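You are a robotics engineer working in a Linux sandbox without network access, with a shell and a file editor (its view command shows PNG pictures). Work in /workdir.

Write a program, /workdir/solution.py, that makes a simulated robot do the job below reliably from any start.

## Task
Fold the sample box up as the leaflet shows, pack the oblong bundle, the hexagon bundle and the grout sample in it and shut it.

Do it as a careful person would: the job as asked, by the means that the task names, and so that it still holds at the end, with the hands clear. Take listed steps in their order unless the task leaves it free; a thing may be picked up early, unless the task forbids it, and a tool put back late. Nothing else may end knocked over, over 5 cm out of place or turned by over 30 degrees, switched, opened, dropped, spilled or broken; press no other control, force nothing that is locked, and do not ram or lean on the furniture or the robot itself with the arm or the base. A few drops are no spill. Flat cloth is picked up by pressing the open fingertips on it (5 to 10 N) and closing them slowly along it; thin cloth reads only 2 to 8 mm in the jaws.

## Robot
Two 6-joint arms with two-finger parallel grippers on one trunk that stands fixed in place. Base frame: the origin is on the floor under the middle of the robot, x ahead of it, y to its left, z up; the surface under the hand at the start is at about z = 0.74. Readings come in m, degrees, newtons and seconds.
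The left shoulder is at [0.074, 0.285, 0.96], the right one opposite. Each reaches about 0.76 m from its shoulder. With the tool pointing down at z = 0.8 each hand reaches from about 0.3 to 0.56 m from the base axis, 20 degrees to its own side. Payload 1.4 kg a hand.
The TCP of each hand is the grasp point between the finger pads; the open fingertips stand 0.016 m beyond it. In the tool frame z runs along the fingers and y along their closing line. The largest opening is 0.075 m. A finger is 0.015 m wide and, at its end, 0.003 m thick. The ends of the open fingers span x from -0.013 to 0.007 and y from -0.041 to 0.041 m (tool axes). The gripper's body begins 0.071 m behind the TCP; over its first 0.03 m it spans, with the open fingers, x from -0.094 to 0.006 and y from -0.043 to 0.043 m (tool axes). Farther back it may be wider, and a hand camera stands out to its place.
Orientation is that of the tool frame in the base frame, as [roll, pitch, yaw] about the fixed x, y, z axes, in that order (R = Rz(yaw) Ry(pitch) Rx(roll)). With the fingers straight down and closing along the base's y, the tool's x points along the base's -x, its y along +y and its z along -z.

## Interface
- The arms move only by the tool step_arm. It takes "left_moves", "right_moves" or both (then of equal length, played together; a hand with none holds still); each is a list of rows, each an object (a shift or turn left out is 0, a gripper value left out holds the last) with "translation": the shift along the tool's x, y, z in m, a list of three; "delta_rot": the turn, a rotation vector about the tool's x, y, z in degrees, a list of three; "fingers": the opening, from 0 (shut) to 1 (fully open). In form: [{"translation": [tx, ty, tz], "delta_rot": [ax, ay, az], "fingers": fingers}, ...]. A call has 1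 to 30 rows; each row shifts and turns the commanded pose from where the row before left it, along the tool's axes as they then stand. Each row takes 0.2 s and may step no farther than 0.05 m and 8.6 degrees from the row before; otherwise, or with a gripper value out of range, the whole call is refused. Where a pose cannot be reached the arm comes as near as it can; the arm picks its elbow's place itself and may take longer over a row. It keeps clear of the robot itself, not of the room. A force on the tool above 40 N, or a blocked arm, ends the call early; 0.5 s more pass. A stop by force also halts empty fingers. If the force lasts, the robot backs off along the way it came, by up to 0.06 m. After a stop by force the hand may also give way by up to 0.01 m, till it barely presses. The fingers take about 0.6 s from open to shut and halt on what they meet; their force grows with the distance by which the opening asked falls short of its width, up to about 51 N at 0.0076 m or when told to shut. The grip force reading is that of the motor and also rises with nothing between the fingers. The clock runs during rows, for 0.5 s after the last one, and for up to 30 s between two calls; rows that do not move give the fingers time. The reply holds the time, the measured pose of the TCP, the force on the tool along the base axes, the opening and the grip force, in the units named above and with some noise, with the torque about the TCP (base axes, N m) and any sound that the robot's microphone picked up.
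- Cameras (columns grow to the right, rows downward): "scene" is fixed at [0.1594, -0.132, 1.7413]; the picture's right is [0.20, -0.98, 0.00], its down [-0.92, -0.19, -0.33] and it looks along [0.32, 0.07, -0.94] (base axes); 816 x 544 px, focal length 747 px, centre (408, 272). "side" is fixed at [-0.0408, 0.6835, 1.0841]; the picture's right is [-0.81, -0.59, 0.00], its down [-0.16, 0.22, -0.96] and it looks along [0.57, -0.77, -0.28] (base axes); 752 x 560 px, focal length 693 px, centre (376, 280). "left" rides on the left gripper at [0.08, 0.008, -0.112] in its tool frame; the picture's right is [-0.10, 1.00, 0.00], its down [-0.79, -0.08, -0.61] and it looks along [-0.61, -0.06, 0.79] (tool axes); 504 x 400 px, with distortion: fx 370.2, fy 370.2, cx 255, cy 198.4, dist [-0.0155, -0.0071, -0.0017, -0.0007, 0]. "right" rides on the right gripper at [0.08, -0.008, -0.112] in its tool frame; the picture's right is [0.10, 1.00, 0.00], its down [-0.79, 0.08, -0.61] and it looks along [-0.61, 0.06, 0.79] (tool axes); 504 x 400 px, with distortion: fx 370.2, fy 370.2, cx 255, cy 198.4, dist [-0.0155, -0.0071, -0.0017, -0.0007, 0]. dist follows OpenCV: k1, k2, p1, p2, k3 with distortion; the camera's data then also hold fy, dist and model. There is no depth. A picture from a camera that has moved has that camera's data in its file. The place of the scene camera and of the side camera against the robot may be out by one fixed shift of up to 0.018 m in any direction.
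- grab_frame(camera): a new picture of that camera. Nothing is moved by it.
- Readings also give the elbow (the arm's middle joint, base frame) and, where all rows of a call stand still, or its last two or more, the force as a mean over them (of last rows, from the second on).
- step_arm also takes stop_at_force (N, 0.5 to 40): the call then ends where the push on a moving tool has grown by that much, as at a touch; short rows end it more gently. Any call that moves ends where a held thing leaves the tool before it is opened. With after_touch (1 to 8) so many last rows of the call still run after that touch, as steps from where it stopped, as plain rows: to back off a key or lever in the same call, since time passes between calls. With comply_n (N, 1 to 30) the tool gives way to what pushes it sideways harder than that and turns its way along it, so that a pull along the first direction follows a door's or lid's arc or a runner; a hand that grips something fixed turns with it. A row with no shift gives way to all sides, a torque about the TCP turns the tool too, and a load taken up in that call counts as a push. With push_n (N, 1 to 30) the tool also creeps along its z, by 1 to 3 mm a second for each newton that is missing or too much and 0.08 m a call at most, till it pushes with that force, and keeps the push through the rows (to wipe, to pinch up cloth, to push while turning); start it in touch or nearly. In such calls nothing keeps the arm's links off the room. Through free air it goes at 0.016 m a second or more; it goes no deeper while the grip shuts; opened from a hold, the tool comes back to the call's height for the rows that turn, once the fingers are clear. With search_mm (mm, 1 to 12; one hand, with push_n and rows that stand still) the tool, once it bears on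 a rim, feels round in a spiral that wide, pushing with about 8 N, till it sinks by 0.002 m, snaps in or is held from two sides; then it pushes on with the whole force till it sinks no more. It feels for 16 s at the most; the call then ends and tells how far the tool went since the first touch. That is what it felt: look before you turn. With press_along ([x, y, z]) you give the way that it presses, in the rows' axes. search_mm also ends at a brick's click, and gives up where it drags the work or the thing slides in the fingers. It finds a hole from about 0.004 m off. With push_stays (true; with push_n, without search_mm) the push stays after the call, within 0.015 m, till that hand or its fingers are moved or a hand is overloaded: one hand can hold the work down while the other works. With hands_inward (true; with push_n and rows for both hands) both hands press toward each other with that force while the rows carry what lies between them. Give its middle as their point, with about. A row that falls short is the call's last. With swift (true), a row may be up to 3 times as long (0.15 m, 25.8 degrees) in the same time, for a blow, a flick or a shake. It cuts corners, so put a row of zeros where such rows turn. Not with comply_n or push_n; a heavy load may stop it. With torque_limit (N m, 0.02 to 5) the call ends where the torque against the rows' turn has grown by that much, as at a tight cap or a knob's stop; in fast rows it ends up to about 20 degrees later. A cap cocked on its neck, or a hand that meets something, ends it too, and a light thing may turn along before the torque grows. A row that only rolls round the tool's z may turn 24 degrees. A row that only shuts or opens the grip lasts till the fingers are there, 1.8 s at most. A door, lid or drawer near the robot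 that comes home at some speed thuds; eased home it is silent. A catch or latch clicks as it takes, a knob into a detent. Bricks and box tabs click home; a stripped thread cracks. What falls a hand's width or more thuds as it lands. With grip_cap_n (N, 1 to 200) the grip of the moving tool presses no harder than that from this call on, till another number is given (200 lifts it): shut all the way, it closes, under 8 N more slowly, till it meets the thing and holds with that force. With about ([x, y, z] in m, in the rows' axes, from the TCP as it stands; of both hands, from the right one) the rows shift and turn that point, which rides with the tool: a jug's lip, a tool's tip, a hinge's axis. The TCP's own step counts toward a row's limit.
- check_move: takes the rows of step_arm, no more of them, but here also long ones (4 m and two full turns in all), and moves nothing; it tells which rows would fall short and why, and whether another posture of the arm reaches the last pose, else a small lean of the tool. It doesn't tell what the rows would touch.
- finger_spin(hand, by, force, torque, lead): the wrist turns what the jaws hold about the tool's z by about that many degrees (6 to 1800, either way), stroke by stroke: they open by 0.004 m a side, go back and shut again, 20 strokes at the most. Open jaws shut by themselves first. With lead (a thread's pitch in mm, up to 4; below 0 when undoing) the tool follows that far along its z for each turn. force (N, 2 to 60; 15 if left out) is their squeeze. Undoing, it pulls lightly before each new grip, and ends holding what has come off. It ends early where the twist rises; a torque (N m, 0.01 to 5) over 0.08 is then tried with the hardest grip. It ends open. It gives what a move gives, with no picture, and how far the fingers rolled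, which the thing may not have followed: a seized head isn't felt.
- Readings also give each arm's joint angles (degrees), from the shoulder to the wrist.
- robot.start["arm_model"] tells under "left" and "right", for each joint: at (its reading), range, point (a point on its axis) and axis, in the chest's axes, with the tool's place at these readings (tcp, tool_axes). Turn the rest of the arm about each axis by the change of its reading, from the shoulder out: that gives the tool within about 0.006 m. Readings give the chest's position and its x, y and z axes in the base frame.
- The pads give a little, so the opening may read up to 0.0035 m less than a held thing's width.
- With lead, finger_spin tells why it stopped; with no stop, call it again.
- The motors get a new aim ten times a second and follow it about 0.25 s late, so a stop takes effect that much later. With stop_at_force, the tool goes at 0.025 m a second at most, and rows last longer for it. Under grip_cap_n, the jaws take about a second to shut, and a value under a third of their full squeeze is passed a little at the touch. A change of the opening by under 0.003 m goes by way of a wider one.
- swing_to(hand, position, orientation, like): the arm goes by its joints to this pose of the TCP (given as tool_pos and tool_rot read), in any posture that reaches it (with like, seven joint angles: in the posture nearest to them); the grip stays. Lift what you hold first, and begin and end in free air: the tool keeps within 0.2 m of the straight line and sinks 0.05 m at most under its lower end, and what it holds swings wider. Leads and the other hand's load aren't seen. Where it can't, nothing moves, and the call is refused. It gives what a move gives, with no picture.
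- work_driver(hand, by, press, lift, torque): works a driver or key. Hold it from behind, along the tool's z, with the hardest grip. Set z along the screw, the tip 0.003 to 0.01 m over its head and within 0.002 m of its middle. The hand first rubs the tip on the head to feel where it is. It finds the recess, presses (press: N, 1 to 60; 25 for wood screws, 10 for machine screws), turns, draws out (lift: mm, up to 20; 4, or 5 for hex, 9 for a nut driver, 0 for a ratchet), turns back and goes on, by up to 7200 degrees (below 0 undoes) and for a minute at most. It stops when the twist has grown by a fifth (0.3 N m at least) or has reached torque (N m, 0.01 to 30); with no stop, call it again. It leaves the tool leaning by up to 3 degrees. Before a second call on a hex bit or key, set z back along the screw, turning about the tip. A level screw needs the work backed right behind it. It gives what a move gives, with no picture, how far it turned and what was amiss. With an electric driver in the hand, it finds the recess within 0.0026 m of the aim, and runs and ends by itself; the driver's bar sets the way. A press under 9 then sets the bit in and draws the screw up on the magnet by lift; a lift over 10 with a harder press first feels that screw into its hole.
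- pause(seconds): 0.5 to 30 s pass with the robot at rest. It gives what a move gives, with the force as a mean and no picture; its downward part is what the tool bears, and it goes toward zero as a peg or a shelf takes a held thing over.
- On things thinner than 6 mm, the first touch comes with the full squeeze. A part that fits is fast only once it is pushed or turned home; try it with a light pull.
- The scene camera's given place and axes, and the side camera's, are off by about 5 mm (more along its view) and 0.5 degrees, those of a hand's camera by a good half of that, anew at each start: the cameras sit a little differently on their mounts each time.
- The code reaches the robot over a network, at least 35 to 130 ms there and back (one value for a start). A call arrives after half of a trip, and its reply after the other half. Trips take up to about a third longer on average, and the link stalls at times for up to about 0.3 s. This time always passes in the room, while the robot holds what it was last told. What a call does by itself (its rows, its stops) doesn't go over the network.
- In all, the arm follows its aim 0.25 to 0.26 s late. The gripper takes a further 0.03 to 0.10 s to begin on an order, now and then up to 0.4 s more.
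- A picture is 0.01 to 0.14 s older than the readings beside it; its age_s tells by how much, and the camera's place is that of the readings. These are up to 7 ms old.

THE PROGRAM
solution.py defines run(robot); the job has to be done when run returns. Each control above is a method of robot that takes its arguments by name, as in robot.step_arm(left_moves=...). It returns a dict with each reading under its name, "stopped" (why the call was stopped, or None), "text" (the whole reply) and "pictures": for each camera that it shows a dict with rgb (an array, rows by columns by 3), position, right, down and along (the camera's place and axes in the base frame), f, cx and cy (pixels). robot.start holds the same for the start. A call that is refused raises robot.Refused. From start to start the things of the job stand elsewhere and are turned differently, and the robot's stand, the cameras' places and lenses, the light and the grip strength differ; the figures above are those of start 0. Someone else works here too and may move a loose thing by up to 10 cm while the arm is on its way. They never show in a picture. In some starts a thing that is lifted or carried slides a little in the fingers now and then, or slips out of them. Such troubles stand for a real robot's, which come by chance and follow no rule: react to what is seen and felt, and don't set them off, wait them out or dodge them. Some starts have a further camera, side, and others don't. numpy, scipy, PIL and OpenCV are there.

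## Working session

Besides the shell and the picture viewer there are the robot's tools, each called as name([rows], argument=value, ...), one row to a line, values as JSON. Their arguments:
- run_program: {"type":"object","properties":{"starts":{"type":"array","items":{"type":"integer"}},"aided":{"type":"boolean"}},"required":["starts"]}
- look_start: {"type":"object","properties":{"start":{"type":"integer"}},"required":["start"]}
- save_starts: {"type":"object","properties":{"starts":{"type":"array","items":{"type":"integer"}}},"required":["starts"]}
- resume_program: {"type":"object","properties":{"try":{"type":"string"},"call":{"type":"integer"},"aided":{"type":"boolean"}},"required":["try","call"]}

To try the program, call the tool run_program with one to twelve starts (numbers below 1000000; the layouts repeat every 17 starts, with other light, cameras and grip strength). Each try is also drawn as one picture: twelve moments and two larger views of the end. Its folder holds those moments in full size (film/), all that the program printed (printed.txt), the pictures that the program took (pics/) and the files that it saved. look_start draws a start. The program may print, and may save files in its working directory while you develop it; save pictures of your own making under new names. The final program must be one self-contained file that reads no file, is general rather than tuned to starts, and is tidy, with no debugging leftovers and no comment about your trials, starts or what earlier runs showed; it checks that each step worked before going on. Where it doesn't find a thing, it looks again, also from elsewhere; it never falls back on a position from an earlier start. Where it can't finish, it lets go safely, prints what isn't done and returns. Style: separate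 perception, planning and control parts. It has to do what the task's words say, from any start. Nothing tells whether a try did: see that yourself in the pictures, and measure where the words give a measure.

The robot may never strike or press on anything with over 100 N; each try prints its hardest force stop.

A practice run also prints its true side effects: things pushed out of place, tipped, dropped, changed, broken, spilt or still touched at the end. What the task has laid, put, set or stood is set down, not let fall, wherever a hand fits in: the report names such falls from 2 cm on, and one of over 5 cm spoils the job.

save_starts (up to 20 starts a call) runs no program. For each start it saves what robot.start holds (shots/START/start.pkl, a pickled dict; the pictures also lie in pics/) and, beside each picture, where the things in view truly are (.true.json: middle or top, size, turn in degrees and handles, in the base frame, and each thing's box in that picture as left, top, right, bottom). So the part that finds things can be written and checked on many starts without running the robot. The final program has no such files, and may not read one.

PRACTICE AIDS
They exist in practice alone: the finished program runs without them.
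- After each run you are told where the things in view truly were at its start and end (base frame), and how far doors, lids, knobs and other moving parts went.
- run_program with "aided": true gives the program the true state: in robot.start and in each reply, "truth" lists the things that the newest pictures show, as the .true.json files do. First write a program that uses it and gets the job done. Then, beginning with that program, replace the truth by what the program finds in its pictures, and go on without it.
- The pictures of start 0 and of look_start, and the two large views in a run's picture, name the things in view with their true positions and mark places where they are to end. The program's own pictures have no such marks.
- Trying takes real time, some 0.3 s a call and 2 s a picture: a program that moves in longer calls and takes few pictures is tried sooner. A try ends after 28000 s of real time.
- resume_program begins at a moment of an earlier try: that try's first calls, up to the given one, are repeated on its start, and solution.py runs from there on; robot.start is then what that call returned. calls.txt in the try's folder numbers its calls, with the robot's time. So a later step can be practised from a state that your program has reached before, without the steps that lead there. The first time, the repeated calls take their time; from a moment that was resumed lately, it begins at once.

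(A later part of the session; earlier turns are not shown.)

```bash
cd /workdir; wc -l dev/*.py; cat dev/plan.py
```

```text
    20 dev/an1.py
    42 dev/an2.py
    17 dev/an3.py
    20 dev/an4.py
    26 dev/an5.py
    29 dev/an6.py
    25 dev/an7.py
    27 dev/an8.py
    13 dev/calls.py
   208 dev/ctl.py
    49 dev/devh.py
    42 dev/devj.py
    17 dev/draw.py
    21 dev/e1.py
    13 dev/e10.py
    22 dev/e11.py
    10 dev/e12.py
    14 dev/e13.py
     9 dev/e14.py
    14 dev/e15.py
    34 dev/e16.py
    33 dev/e17.py
    26 dev/e18.py
    10 dev/e19.py
    30 dev/e2.py
    43 dev/e20.py
    25 dev/e3.py
    23 dev/e4.py
    27 dev/e5.py
    52 dev/e6.py
    44 dev/e7.py
    42 dev/e8.py
    44 dev/e9.py
    65 dev/exp_base.py
    50 dev/fake.py
    47 dev/fake2.py
    66 dev/fing.py
    56 dev/fit0.py
   742 dev/job.py
   155 dev/kin.py
    12 dev/lerr.py
    23 dev/map1.py
    96 dev/model.py
    10 dev/mont.py
    20 dev/off.py
   128 dev/place.py
   824 dev/plan.py
    16 dev/plot.py
    87 dev/replay.py
    11 dev/rsum.py
   416 dev/see.py
    42 dev/shape.py
    41 dev/sim.py
    12 dev/t1.py
    11 dev/t2.py
    10 dev/t3.py
    11 dev/t4.py
    12 dev/t5.py
    11 dev/t6.py
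     8 dev/t7.py
     6 dev/t8.py
    10 dev/t9.py
    12 dev/tips.py
   154 dev/track.py
    24 dev/util.py
     9 dev/wload.py
  4268 total


# ----------------------------------------------------------------------------- planning: what is in the way

BASES = {"left": np.array([0.06, 0.3, 0.92]), "right": np.array([0.06, -0.3, 0.92])}
FINGER_BALLS = len(finger_balls(0))
HAND_BALLS = FINGER_BALLS + len(BODY)


def block(frame, low, high):
    """A box as six planes (normal, offset)."""
    normals = np.vstack([frame[:3, :3].T, -frame[:3, :3].T])
    return np.column_stack([normals, normals @ frame[:3, 3] + np.r_[high, -np.array(low)]])


TRUNK = block(np.eye(4), (-0.1, -0.45, 0), (0.172, 0.45, 0.895))


def gaps(balls, solids):
    """The least room between each set of balls (..., n, 4) and the solids."""
    if not len(solids):
        return np.ones(balls.shape[:-2])
    planes = np.float32(solids).transpose(1, 0, 2)
    centres = np.float32(balls[..., :3]).reshape(-1, 3)
    beyond = centres @ planes[0, :, :3].T - planes[0, :, 3]
    for plane in planes[1:]:
        np.maximum(beyond, centres @ plane[:, :3].T - plane[:, 3], out=beyond)
    return (beyond.min(1).reshape(balls.shape[:-1]) - balls[..., 3]).min(-1)


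def ball_gaps(sets, others):
    """The least room between each set of balls (..., n, 4) and other balls (m, 4)."""
    a, b = np.float32(sets).reshape(-1, 4), np.float32(others)
    square = (a[:, :3] ** 2).sum(1)[:, None] + (b[:, :3] ** 2).sum(1) - 2 * a[:, :3] @ b[:, :3].T
    return ((np.sqrt(np.maximum(square, 0)) - b[:, 3]).min(1) - a[:, 3]).reshape(sets.shape[:-1]).min(-1)


def shortfall(value, least, ample):
    """A cost that is 0 where the value is ample, 1 where it just does, and endless below."""
    return np.where(value < least, np.inf, np.clip((ample - value) / (ample - least), 0, 1) ** 2)


def is_inside(box, frame):
    return np.abs(apply(inv(box), frame[:3, 3])[:2]).max() < 0.07


class Scene:
    """The arms, the table, the leaflet, the loose things and the box, as the planner takes them."""

    def __init__(self, arms, eye, table, leaflet, things, box, angles, whim=0, bumps=0):
        self.arms, self.eye, self.table, self.leaflet = arms, eye, table, leaflet
        self.things, self.box, self.angles, self.whim, self.loads = things, box, angles, whim, {}
        self.wary, self.allows = 0.02 * min(bumps, 3), lambda worker, holder: True
        deep, wide, high = LEAFLET
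        stand = block(leaflet, (0, -wide / 2 - 0.015, 0), (deep, wide / 2 + 0.015, high))
        for row, x in ((0, deep), (3, 0)):
            normal = leaflet[:3, :3] @ unit([high * np.sign(x - deep / 2), 0, deep / 2])
            stand[row] = [*normal, normal @ apply(leaflet, [x, 0, 0])]
        corner = table[0]
        self.walls = [block(corner, (-0.015, -2, -1), (2, 3, 2)), block(corner, (-3, -2, -1), (2, 0.02, 2))]
        self.fixed = [stand, block(np.eye(4), (-0.1, -0.45, 0.8), (0.172, 0.45, 0.895)), *self.walls]
        self.top = block(np.eye(4), (-1, -2, 0), (2, 2, TABLE))

    def but(self, **changes):
        other = copy.copy(self)
        other.__dict__.update(changes)
        return other

    def on_table(self, points):
        """How far inside the table's outline these points lie."""
        corner, size = self.table
        inward = apply(inv(corner), points[..., :3])[..., :2] * [-1, 1]
        return np.minimum(inward, size - inward).min(-1)

    def loose(self):
        """The things that are not in the box."""
        return {name: frame for name, frame in self.things.items() if not is_inside(self.box, frame)}

    def resting_height(self, name, place):
        """How high a thing's middle lies at this place: on the table, or on another thing."""
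        under = [frame[2, 3] + ITEMS[k][2] / 2 for k, frame in self.things.items()
                 if k != name and (np.abs(apply(inv(frame), place)) < ITEMS[k] / 2 + 0.012)[:2].all()]
        return max([TABLE, *under]) + ITEMS[name][2] / 2

    def solids(self, angles=None, touched=()):
        """The solids that the fingers must keep off, and those that they may touch."""
        frames = panel_frames({**self.angles, **(angles or {})})
        parts = {name: block(self.box @ frames[name], [*ring.min(0), 0], [*ring.max(0), CARD])
                 for name, (*_, ring) in PANELS.items()}
        parts.update({name: block(frame, -ITEMS[name] / 2, ITEMS[name] / 2) for name, frame in self.things.items()})
        flat = [name for name in frames if apply(frames[name], at_height(PANELS[name][3], 0))[:, 2].max() < 0.006]
        touched = {*touched, *(flat if "table" in touched else ())}
        parts["table"] = self.top
        return (self.fixed + [solid for name, solid in parts.items() if name not in touched],
                [solid for name, solid in parts.items() if name in touched])

    def balls(self, hand, tools, width):
        parts = [hand_balls(tools, width), arm_balls(self.arms[hand].inverse(tools)[2])]
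        return np.concatenate(parts + ([carried(tools, self.loads[hand])] if hand in self.loads else []), 1)

    def room(self, hand, balls, angles=None, touched=()):
        """Room around the fingers and around the rest of the arm."""
        off, met = self.solids(angles, touched)
        trunk = np.concatenate([balls[:, HAND_BALLS:HAND_BALLS + 5], np.tile([*BASES[hand], 0.05], (len(balls), 1, 1))], 1)
        body = balls[:, FINGER_BALLS:HAND_BALLS]
        own = np.linalg.norm(body[:, :, None, :3] - trunk[:, None, :, :3], axis=3) - body[..., 3:] - trunk[:, None, :, 3]
        rest = np.minimum(gaps(balls[:, FINGER_BALLS:], off + met), own.min((1, 2)) - 0.012)
        return gaps(balls[:, :FINGER_BALLS], off), rest


# ----------------------------------------------------------------------------- planning: choosing how to hold the hands

class Option:
    """One hand's way through a piece of work: its key poses in the box frame and what they were made from."""

    def __init__(self, hand, cost, keys, balls, made_of):
        self.hand, self.cost, self.keys, self.made_of = hand, cost, keys, made_of
        self.commands, self.balls, self.sweeps = keys, balls, balls


def orientations(tilts, turns=16):
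    """Tool axes for fingers that point down, leaning by these angles toward all sides."""
    around = [turn(Z, a) for a in np.arange(turns) * 360 / turns]
    leans = [side @ turn(Y, tilt) @ -Z for tilt in tilts for side in (around if tilt else around[:1])]
    return np.array([aim(along, side @ X) for along in leans for side in around])


def tool_poses(axes, tips, tip=(0, 0, TIP)):
    """Poses with these axes that put a point of the tool at these places."""
    T = np.zeros((*np.broadcast_shapes(axes.shape[:-2], tips.shape[:-1]), 4, 4))
    T[..., :3, :3], T[..., :3, 3], T[..., 3, 3] = axes, tips - axes @ np.array(tip, float), 1
    return T


def raised(tools, by):
    return shifted(tools, by * Z)


def strain_cost(scene, hand, tools, press):
    """Pressing down needs a command far beyond the hand, which must stay in range and off the robot."""
    arm = scene.arms[hand]
    command = arm.strained(tools, -press * Z)
    way = np.linalg.norm(command[:, :3, 3] - tools[:, :3, 3], axis=1)
    angle = np.degrees(Rot.from_matrix(command[:, :3, :3] @ tools[:, :3, :3].transpose(0, 2, 1)).magnitude())
    room = gaps(carried(command, BODY), [TRUNK])
    return shortfall(-np.maximum(way / 0.125, angle / 23), -1, -0.6) + shortfall(room, 0.005, 0.02 + scene.wary) + \
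        shortfall(arm.inverse(command)[1], 1, 6)


def options(scene, keys, checks, cost, made_of, hands=HANDS, count=12, tried=260, presses=()):
    """The best and unlike ones among many ways (n, k, 4, 4); checks tell each key's width, creases and contacts,
    presses at which keys the hand bears down and how hard.
    After a failed try the scene's whim stirs the costs, so that the next one goes another way."""
    found = []
    cost = cost + 0.35 * min(scene.whim, 2) * np.random.default_rng(scene.whim).random(len(cost))
    for hand in hands:
        index = np.flatnonzero(np.isfinite(cost))
        tools = scene.box @ keys[index]
        joints, margin, skeleton = scene.arms[hand].inverse(tools)
        joints, shape = joints.reshape(*tools.shape[:2], 6), tools.shape[:2]
        total = cost[index] + shortfall(margin.reshape(shape).min(1, initial=90), 5, 22)
        total[np.abs(np.diff(joints, axis=1)).max((1, 2), initial=0) > 100] = np.inf
        able = np.isfinite(total)
        if presses and able.any():
            total[able] += np.max([strain_cost(scene, hand, tools[able, k], press) for k, press in presses], 0)
        marks = np.concatenate([tools[:, 1, :3, 3] + tools[:, 1, :3, :3] @ p for p in ([0.08, 0, -0.11], [-0.04, 0, -0.17])], 1)
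        best = unlike(total, marks, tried, 0.03)
        if not len(best):
            continue
        balls, fingers, rest = [], [], []
        for k, (width, angles, touched) in enumerate(checks):
            balls.append(scene.balls(hand, tools[best, k], width))
            for values, value in zip((fingers, rest), scene.room(hand, balls[-1], angles, touched)):
                values.append(value)
        total = total[best] + shortfall(np.min(fingers, 0), 0.002, 0.012) + shortfall(np.min(rest, 0), 0.005, 0.025)
        found += [Option(hand, total[i], keys[index[best[i]]], np.concatenate([b[i] for b in balls]), made_of[index[best[i]]])
                  for i in unlike(total, marks[best], count, 0.05)]
    return sorted(found, key=lambda option: option.cost)


def unlike(cost, marks, count, apart):
    cost, chosen = cost.copy(), []
    while len(chosen) < count and np.isfinite(cost).any():
        chosen.append(int(cost.argmin()))
        cost[((marks - marks[chosen[-1]]) ** 2).sum(1) < apart ** 2] = np.inf
    return np.array(chosen, int)


def best_alone(found):
    return min(((option.cost, option) for option in found), key=lambda plan: plan[0], default=(np.inf, None))


def best_pair(scene, workers, holders, extra):
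    """The worker and the holder that keep clear of each other at the least cost and that the robot allows, with that cost."""
    for refusals in range(7):
        best, care = (np.inf, None, None), refusals + 50 * scene.wary
        for worker in workers:
            others = [(h, worker.cost + h.cost + extra(worker, h)) for h in holders if h.hand != worker.hand]
            for first in range(0, len(others), 20):
                batch = [(holder, cost) for holder, cost in others[first:first + 20] if cost < best[0]]
                if batch:
                    room = ball_gaps(np.array([holder.balls[::2] for holder, _ in batch]), worker.balls[::2])
                    for (holder, cost), penalty in zip(batch, (2 + care) * shortfall(room, 0.022, 0.07 + 0.01 * care)):
                        best = min(best, (cost + penalty, worker, holder), key=lambda pair: pair[0])
        if best[1] is None or scene.allows(*best[1:]):
            return best
        for option in best[1:]:
            option.cost += 0.5
    return np.inf, None, None


# ----------------------------------------------------------------------------- planning: folds

HOVER, JAWS, HOLD_PRESS, ROLL_PRESS, NIP_PRESS = 0.085, 0.03, 18.0, 26.0, 27.0
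_up = np.arange(0, 60, 1.5)
_thick = 2.3 + 0.16 * _up + 0.21 * np.maximum(_up - 28, 0)
SHUT_FINGERS = np.vstack([np.column_stack([x, side * y, -_up]) for side in (-1, 1)
                          for x, y in ((6.3 + 0.04 * _up, _thick), (-6 - 0.78 * _up, 2.3 + 0.06 * _up))]) / 1000
LEANS = orientations((0, 8, 16, 24, 32, 40))
HOLDS = orientations((0, 12, 24, 36, 45), 12)


def tilt_of(axes):
    return np.degrees(np.arccos(np.clip(-axes[..., 2, 2], -1, 1)))


def leading(axes, way, up):
    """The point of the shut fingers, so far above their lowest, that lies farthest along this way."""
    points = np.einsum("nij,mj->nmi", axes, SHUT_FINGERS)
    height = points[..., 2] - points[..., 2].min(1, keepdims=True)
    pick = np.where(np.abs(height - up) < 0.0016, points @ way, -1).argmax(1)
    return points[np.arange(len(axes)), pick]


class Fold:
    """A panel that is pushed round or pinched near a place on its free edge."""

    def __init__(self, crease, panel, edge, outward, places, depth=0.014, roll=29):
        self.crease, self.panel, self.places, self.depth, self.roll = crease, panel, places, depth, roll
        self.edge, self.outward = np.array([*edge, 0.0]), np.array([*outward, 0.0])
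        self.along = np.abs(np.cross(self.outward, Z))
        self.family = [n for n, carried in zip(PANELS, EDGES.carried_by[crease]) if carried]

    def states(self, now, over, count):
        """The creases as the panel is pushed round; those between it and the pushed edge give a little."""
        start, between = now[self.crease], self.family[1:self.family.index(self.panel) + 1]
        return [{**now, self.crease: x, **{name: now[name] + 11 * min((x - start) / 15, 1) for name in between}}
                for x in np.linspace(start, over, count)]

    def corner(self, angles, place):
        return apply(panel_frames(angles)[self.panel], self.edge + np.multiply.outer(place, self.along))

    def berth(self, angles):
        """How far outside the edge the fingers come down, and from how high: the lid's flap may hang over it."""
        edge = self.corner(angles, 0.0)
        end = FOLDS["flap"].corner(angles, 0.0) if self.panel == "lid" else edge
        return 0.011 + 1.3 * max((end - edge) @ self.outward + 0.006 * (self.panel == "lid"), 0), max(end[2] + 0.025, HOVER)

    def at_edge(self, axes, angles, place, depth):
        """Fingertip places that bring the fingers' side against the edge, with their end this far below it."""
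        corner = self.corner(angles, place)
        return corner - (1 - self.along) * leading(axes, -self.outward, min(depth, max(corner[..., 2].min() - 0.001, 0)))

    def on_face(self, axes, angles, place, depth, tips=None):
< truncated lines 333-645 >
...ce(leaning, state, place, INNER_V - INNER_END - ROLL_REACH)
        leading.append((tool_poses(leaning, tips - aside), width, force, state))
    return leading + tucking


def bearing(level, place):
    """Hands that straddle the rolled wall with their body's rail on its ridge."""
    rail = np.outer(place + level[:, 0] @ (RAIL - TIP * Z), X) + [0, -EAR_V, WALL + CARD]
    return tool_poses(level, rail, RAIL)


def plan_roll(scene):
    """A worker that rolls the front wall and ends up bearing on its ridge, and a holder."""
    fold = FOLDS["front"]
    stances = [(s, pitch, s * place) for s in (-1, 1) for pitch in (21, 24, 27) for place in (0.015, 0.028, 0.04)]
    level = np.array([aim(-Z, s * X) @ turn(Y, pitch) for s, pitch, _ in stances])
    place = np.array([place for *_, place in stances])
    stations = roll_stations(level, place, scene.angles)
    stations = [stations[i] for i in (0, 0, 2, 4, 6, -4, -1, -1)]
    keys = np.stack([tools for tools, *_ in stations], 1)
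    keys[:, -1] = bearing(level, place)
    keys[:, :, :3, 3] += [(0, -0.034, 0.045), (0, -0.014, 0), NONE, NONE, NONE, 0.005 * Z, 0.015 * Z, 0.04 * Z]
    touched = [*fold.family, "near front ear", "far front ear"]
    checks = [(stations[0][1], None, ())] + [(width, state, touched) for _, width, _, state in stations[1:]]
    cost = (tilt_of(level) / 60) ** 2 + shortfall(scene.on_table(apply(scene.box, np.outer(place, X) - EAR_V * Y)), 0.015, 0.04)
    workers = options(scene, keys, checks, cost, list(zip(level, place)), presses=[(-1, ROLL_PRESS)])
    spots = grid((-0.045, -0.02, 0, 0.02, 0.045), (0.02, 0.04, 0.055))
    held = holders(scene, spots, [stations[1][3], stations[4][3]], workers)
    return best_pair(scene, workers, held, lambda worker, holder: float(shortfall(-abs(holder.made_of[0] - worker.made_of[1]), -0.11, -0.03)))


# ----------------------------------------------------------------------------- planning: where the box is to stand

STANDS = np.array([(x, y, yaw) for x in np.arange(0.29, 0.48, 0.02) for y in np.arange(-0.16, 0.21, 0.03)
                   for yaw in range(-30, 61, 10)])
STAND_SCALE = np.array([1.6, 1.0, 0.0035])
# Stands (x, y, yaw) at which both arms reach a piece of work well; the search for one begins near them.
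HANDY = {"near": [(0.41, 0.02, 20), (0.39, 0.03, 40)], "far": [(0.33, 0.02, 20), (0.36, 0.03, 40), (0.33, 0.02, -15)],
         "near front ear": [(0.37, 0.02, 10), (0.4, 0.03, 40)], "far front ear": [(0.36, 0.0, 5), (0.35, -0.08, 35)],
         "near back ear": [(0.38, 0.03, 0), (0.43, 0.06, 20)], "far back ear": [(0.37, 0.04, 5), (0.38, 0.07, 20)],
         "front": [(0.38, 0.01, 0), (0.35, 0.05, 20), (0.39, 0.0, 40)], "roll": [(0.36, -0.02, 5), (0.34, -0.02, 20)],
         "near wing": [(0.43, -0.07, 0), (0.39, -0.14, -10)], "far wing": [(0.41, -0.05, 20), (0.43, 0.0, 40)],
         "flap": [(0.4, -0.06, 0), (0.42, -0.04, 20)], "lid": [(0.39, -0.07, 0), (0.39, 0.0, -15)],
         "back": [(0.41, -0.07, 5), (0.41, 0.0, 20)], "shut": [(0.38, -0.11, 10), (0.38, -0.04, 35)], "pack": [(0.38, -0.04, 20), (0.37, 0.05, 30)]}


def standing(stands):
    stands = np.atleast_2d(stands)
    return tool_poses(Rot.from_euler("z", stands[:, 2:], degrees=True).as_matrix(), at_height(stands[:, :2], TABLE), (0, 0, 0))


def stand_of(box):
    return np.array([*box[:2, 3], rotvec(box[:3, :3])[2]])


def free_slides(scene, goals):
    """Which of these stands the box reaches in a straight slide, well on the table and clear of all that is on it."""
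    frames = np.array(list(panel_frames(scene.angles).values()))[EDGES.panel[::5]]
    rim = np.einsum("nij,nj->ni", frames[:, :3, :3], at_height(EDGES.point[::5], CARD)) + frames[:, :3, 3]
    feet = at_height(np.vstack([oblong(0.085, 0.08), [(0, 0.2 * (scene.angles["back"] < 10))]]), 0)
    solids = scene.fixed + [block(frame, -ITEMS[name] / 2, ITEMS[name] / 2) for name, frame in scene.loose().items()]

    def rooms(stands):
        edge = carried(standing(stands), at_height(rim, 0.002))
        borne = scene.on_table(carried(standing(stands), at_height(feet, 0))).min(1)
        return np.stack([gaps(edge, solids), borne, edge[..., 0].min(1) - 0.06], 1)

    here = stand_of(scene.box)
    free = np.flatnonzero((rooms(goals) > 0.018).all(1))
    for share in (0.12, 0.25, 0.4, 0.6, 0.8):
        free = free[(rooms(here + share * (goals[free] - here)) > np.minimum(rooms(here) - 0.002, 0.014)).all(1)] if len(free) else free
    return np.isin(np.arange(len(goals)), free)


def plan_stand(scene, work, cost_of, good, tried=16):
    """The stand to slide the box to for a piece of work, or None if it does as well where it is."""
    best = (cost_of(scene), None)
    if best[0] < good + 0.5 or max(scene.angles["near"], scene.angles["far"]) < 55:
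        return None
    apart = lambda stand: np.linalg.norm((STANDS - stand) * STAND_SCALE, axis=1)
    order = np.min([apart(stand) + 0.02 * k for k, stand in enumerate(HANDY[work])], 0) + 0.12 * apart(stand_of(scene.box))
    order[~free_slides(scene, STANDS)] = np.inf
    for k, stand in enumerate(STANDS[unlike(order, STANDS * STAND_SCALE, tried, 0.045)]):
        cost = cost_of(scene.but(box=standing(stand)[0]))
        if cost + 0.5 < best[0]:
            best = (cost + 0.5, stand)
        if best[0] < good + 0.5 + 0.12 * k:
            break
    return best[1]


# ----------------------------------------------------------------------------- planning: the loose things

GRIP_TURNS = {"oblong bundle": 2, "hexagon bundle": 6, "grout sample": 18}
SLOT_V = {"oblong bundle": 0.01, "hexagon bundle": 0.04, "grout sample": -0.023}
WORK_MIDDLE = np.array([0.38, 0.0])


def grasps(name):
    """Open hands around a thing, in its own frame, and what each costs; a long thing may be taken off its middle."""
    count, (length, width, height) = GRIP_TURNS[name], ITEMS[name]
    axes = np.array([turn(Z, 360 * k / count) @ turn(X, roll) @ aim(-Z, X) @ turn(Y, pitch)
                     for k in range(count) for pitch in range(-49, 36, 7) for roll in (-8, 0, 8)])
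    tips = np.outer(0.005 + np.abs(axes[:, 2, :2]) @ [0.0062, OPEN / 2], Z)
    middle = axes @ [-0.39, 0, -1]
    tips -= middle * [1, 1, 0] * (0.55 * height - tips[:, 2:]) / middle[:, 2:]
    cost = (tilt_of(axes) / 50) ** 2 + 6 * np.abs(axes[:, 2, 1])
    offsets = (0, -0.018, 0.018) if length > 1.5 * width else (0,)
    return (np.vstack([tool_poses(axes, tips + [x, 0, -height / 2]) for x in offsets]),
            np.concatenate([cost + 60 * abs(x) for x in offsets]))


def drawn_back(tools):
    return raised(tools @ pose(p=-0.03 * Z), 0.025)


def plan_carry(scene, name, goals, dear, height):
    """A hand that picks a thing up, and its way of setting it down at the best of these poses (in the box frame)."""
    holds, cost = grasps(name)
    tools = inv(scene.box) @ scene.things[name] @ holds
    checks = [(OPEN, None, ()), (OPEN, None, ("table", name))]
    best, ajar, kinds = (np.inf, None, None), ITEMS[name][1] + 0.009, set()
    for pick in options(scene, np.stack([drawn_back(tools), tools], 1), checks, cost, holds, count=70, tried=400):
        kind = (pick.hand, *inv(pick.made_of)[:3, 2:].round(3).flat)
        if pick.cost < best[0] and kind not in kinds and len(kinds) < 24:
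            kinds.add(kind)
            down = goals @ pick.made_of
            keys = np.stack([raised(down, height), raised(down, 0.03), down], 1)
            clear = [(ajar, None, (name,))] * 2 + [(ajar, None, ("table", name))]
            cost, put = best_alone(options(scene, keys, clear, dear, goals, [pick.hand], count=1, tried=60))
            best = min(best, (pick.cost + cost, pick, put), key=lambda plan: plan[0])
    return best


def plan_parking(scene, name, aside=3.0):
    """Carry a thing to where a hand can take it straight from above; aside tells how much it matters to leave room for folding."""
    spots = GRID[::4, ::4].reshape(-1, 3) + ITEMS[name][2] / 2 * Z
    others, radius = scene.but(things={k: frame for k, frame in scene.things.items() if k != name}), ITEMS[name][0] / 2
    cost = aside * shortfall(np.linalg.norm(spots[:, :2] - WORK_MIDDLE, axis=1), 0.18, 0.46)
    cost += shortfall(scene.on_table(spots), radius + 0.02, radius + 0.08) + (spots[:, 1] > 0) + shortfall(-spots[:, 1], -0.6, -0.5)
    cost += shortfall(gaps(at_height(spots, radius)[:, None], others.solids()[0][:-1]), 0.016, 0.05)
    cost += shortfall(gaps(at_height(spots, 0)[:, None], scene.walls), 0.07, 0.11)
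    goals, dear = [], []
    for base in BASES.values():
        reach = np.linalg.norm(spots[:, :2] - base[:2], axis=1)
        total = cost + 1.5 * shortfall(-reach, -0.6, -0.43) + shortfall(reach, 0.25, 0.32)
        for i in unlike(total, spots, 6, 0.05):
            goals += [pose(turn(Z, yaw), spots[i]) for yaw in range(0, 360, 20)]
            dear += [total[i]] * 18
    return plan_carry(scene, name, inv(scene.box) @ goals, np.array(dear), 0.045) if goals else (np.inf, None, None)


def plan_packing(scene, name):
    """Carry a thing into the box: the oblong bundle along one side, the two others along the other one."""
    packed = [apply(inv(scene.box), frame[:3, 3])[0] * (1 if (k == name or "oblong bundle" not in (k, name)) else -1)
              for k, frame in scene.things.items() if k != name and k not in scene.loose()]
    yaws = (90, 270) if name == "oblong bundle" else range(0, 360, 10)
    goals = np.array([pose(turn(Z, yaw), [0.036 * side, SLOT_V[name], CARD + ITEMS[name][2] / 2])
                      for side in (np.sign(packed[:1]) if packed else (-1, 1)) for yaw in yaws])
    return plan_carry(scene, name, goals, np.zeros(len(goals)), 0.075)


# ----------------------------------------------------------------------------- planning: looking, and ways through free air

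IN_SIGHT = unit([0, -0.15, 1])
OUTLOOKS = np.array([turn(Z, azimuth) @ turn(Y, elevation) @ aim(X, -Y) @ turn(Z, roll) for azimuth in range(0, 360, 15)
                     for elevation in (30, 42, 54, 68, 82) for roll in (-50, -25, 0, 25, 50)])


def plan_watch(scene, hand, mount, target, now, avoid=None, tried=(), distance=0.33):
    """A pose from which the hand's camera sees the target, clear of other balls, of poses tried before and of the
    scene camera's view; failing that, one in which the hand is out of the way and only turned toward it."""
    scales, own = np.repeat([0.8, 1.0, 1.25, 1.5, 1.8], len(OUTLOOKS)), np.sign(BASES[hand][1])
    axes = np.tile(OUTLOOKS, (5, 1, 1))
    watching = tool_poses(axes, target - distance * scales[:, None] * (axes @ IN_SIGHT), (0, 0, 0)) @ inv(mount)
    resting = np.array([pose(turn(Z, yaw) @ aim(-Z, -X), (x, own * y, z)) for yaw in range(-100, 101, 25) for x in (0.26, 0.33, 0.4)
                        for y in (0.2, 0.27, 0.34, 0.45, 0.55) for z in (0.9, 1.0, 1.08)])
    cameras = resting @ mount
    astray = np.arccos((unit(target - cameras[:, :3, 3]) * (cameras[:, :3, :3] @ IN_SIGHT)).sum(1))
    sight = np.array([[*(target + s * (scene.eye - target)), 0.1 * (1 - s)] for s in np.arange(0.1, 0.6, 0.06)])
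    best = (np.inf, None)
    for tools, cost in ((watching, np.abs(scales - 1)), (resting, 2.4 + 1.5 * np.minimum(astray, 1))):
        joints, margin, skeleton = scene.arms[hand].inverse(tools)
        cost = cost + shortfall(margin, 8, 25) + np.abs(joints - scene.arms[hand].inverse(now)[0]).max(1) / 150
        cost += shortfall(tools[:, 2, 3] - TABLE, 0.075, 0.12) + (tilt_of(tools) / 60) ** 2
        cost += shortfall(tools[:, 0, 3], 0.22, 0.28) + shortfall(tools[:, 1, 3] * own, -0.02, 0.1)
        cost += shortfall(gaps(arm_balls(skeleton), scene.walls), 0.015, 0.03)
        cost += sum(3 * np.exp(-np.square((tools - old) @ mount[:, 3]).sum(1) / 0.15 ** 2) for old in tried)
        index = unlike(cost, np.column_stack([(tools @ mount)[:, :3, 3], tools[:, :3, 3]]), 250, 0.05)
        if not len(index):
            continue
        balls = scene.balls(hand, tools[index], OPEN)
        cost = cost[index] + shortfall(np.minimum(*scene.room(hand, balls)), 0.015, 0.05)
        cost += np.clip(-ball_gaps(balls[:, FINGER_BALLS:], sight) / 0.1, 0, None)
        if avoid is not None:
            cost += 12 * shortfall(ball_gaps(balls[:, ::2], avoid[::2]), 0.04, 0.2)
        best = min(best, (cost.min(), tools[index[cost.argmin()]]), key=lambda choice: choice[0])
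    return best[1]


def plan_travel(scene, now, goals, widths, random):
    """Some routes, each of equally long lists of poses, that take the hands to their goals clear of everything."""
    joints = {h: [scene.arms[h].inverse(T)[0][0] for T in (now[h], goals.get(h, now[h]))] for h in HANDS}

    def sample(ways):
        stations = [dict(zip(HANDS, pair)) for pair in zip(*(ways[h] for h in HANDS))]
        tools = {h: [now[h]] for h in HANDS}
        for a, b in zip(stations, stations[1:]):
            count = int(max(np.abs(a[h] - b[h]).max() for h in HANDS) / 5) + 1
            for h in HANDS:
                tools[h] += [scene.arms[h].forward(a[h] + (b[h] - a[h]) * (i + 1) / count) for i in range(count)]
        return {h: np.array(tools[h]) for h in HANDS}

    def room(tools):
        balls = {h: scene.balls(h, tools[h], widths[h]) for h in HANDS}
        between = np.array([ball_gaps(a[::2], b[::2]) for a, b in zip(*balls.values())]) - 0.025 - scene.wary
        rooms = [between] + [value for h in HANDS for value in scene.room(h, balls[h])]
        return min((values - min(0.02, values[0] - 0.003, values[-1] - 0.003)).min() for values in rooms)

    def detour(h, spread):
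        a, b = joints[h]
        out = np.sign(BASES[h][1]) * np.sign(scene.arms[h].axis[0, 2])
        via = (a + b) / 2 + spread * (np.array([22 * out, -14, -2, 8, 0, 0]) + random.normal(size=6) * [18, 12, 14, 18, 20, 30])
        return np.clip(via, *(scene.arms[h].range + [10, -10]).T)

    def round_about(a, via, b):
        return [a, np.r_[0.8 * a[0] + 0.2 * b[0], via[1:]], np.r_[0.2 * a[0] + 0.8 * b[0], via[1:]], b]

    tight, given = [], 0
    for attempt in range(150):
        (a, b), (c, d) = joints.values()
        if attempt < 3:
            ways = [([a, b], [c, d]), ([a, b, b], [c, c, d]), ([a, a, b], [c, d, d])][attempt]
        else:
            u, v = (detour(h, min(0.3 + attempt / 40, 1.5)) for h in HANDS)
            ways = [([a, u, b], [c, v, d]), ([a, u, u, b], [c, c, d, d]), ([a, a, b, b], [c, v, v, d]),
                    ([a, u, b], [c, (c + d) / 2, d]), ([a, (a + b) / 2, b], [c, v, d]),
                    (round_about(a, u, b), [c, d, d, d]), ([a, b, b, b], round_about(c, v, d))][attempt % 7]
        tools = sample(dict(zip(HANDS, ways)))
        spare, route = room(tools), {h: list(tools[h][1:]) for h in HANDS}
        if spare >= 0:
            yield route
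            given += 1
            if given == 6:
                return
        elif spare > -0.012:
            tight.append((spare, route))
    yield from (route for _, route in sorted(tight, key=lambda pair: -pair[0])[:4])
```

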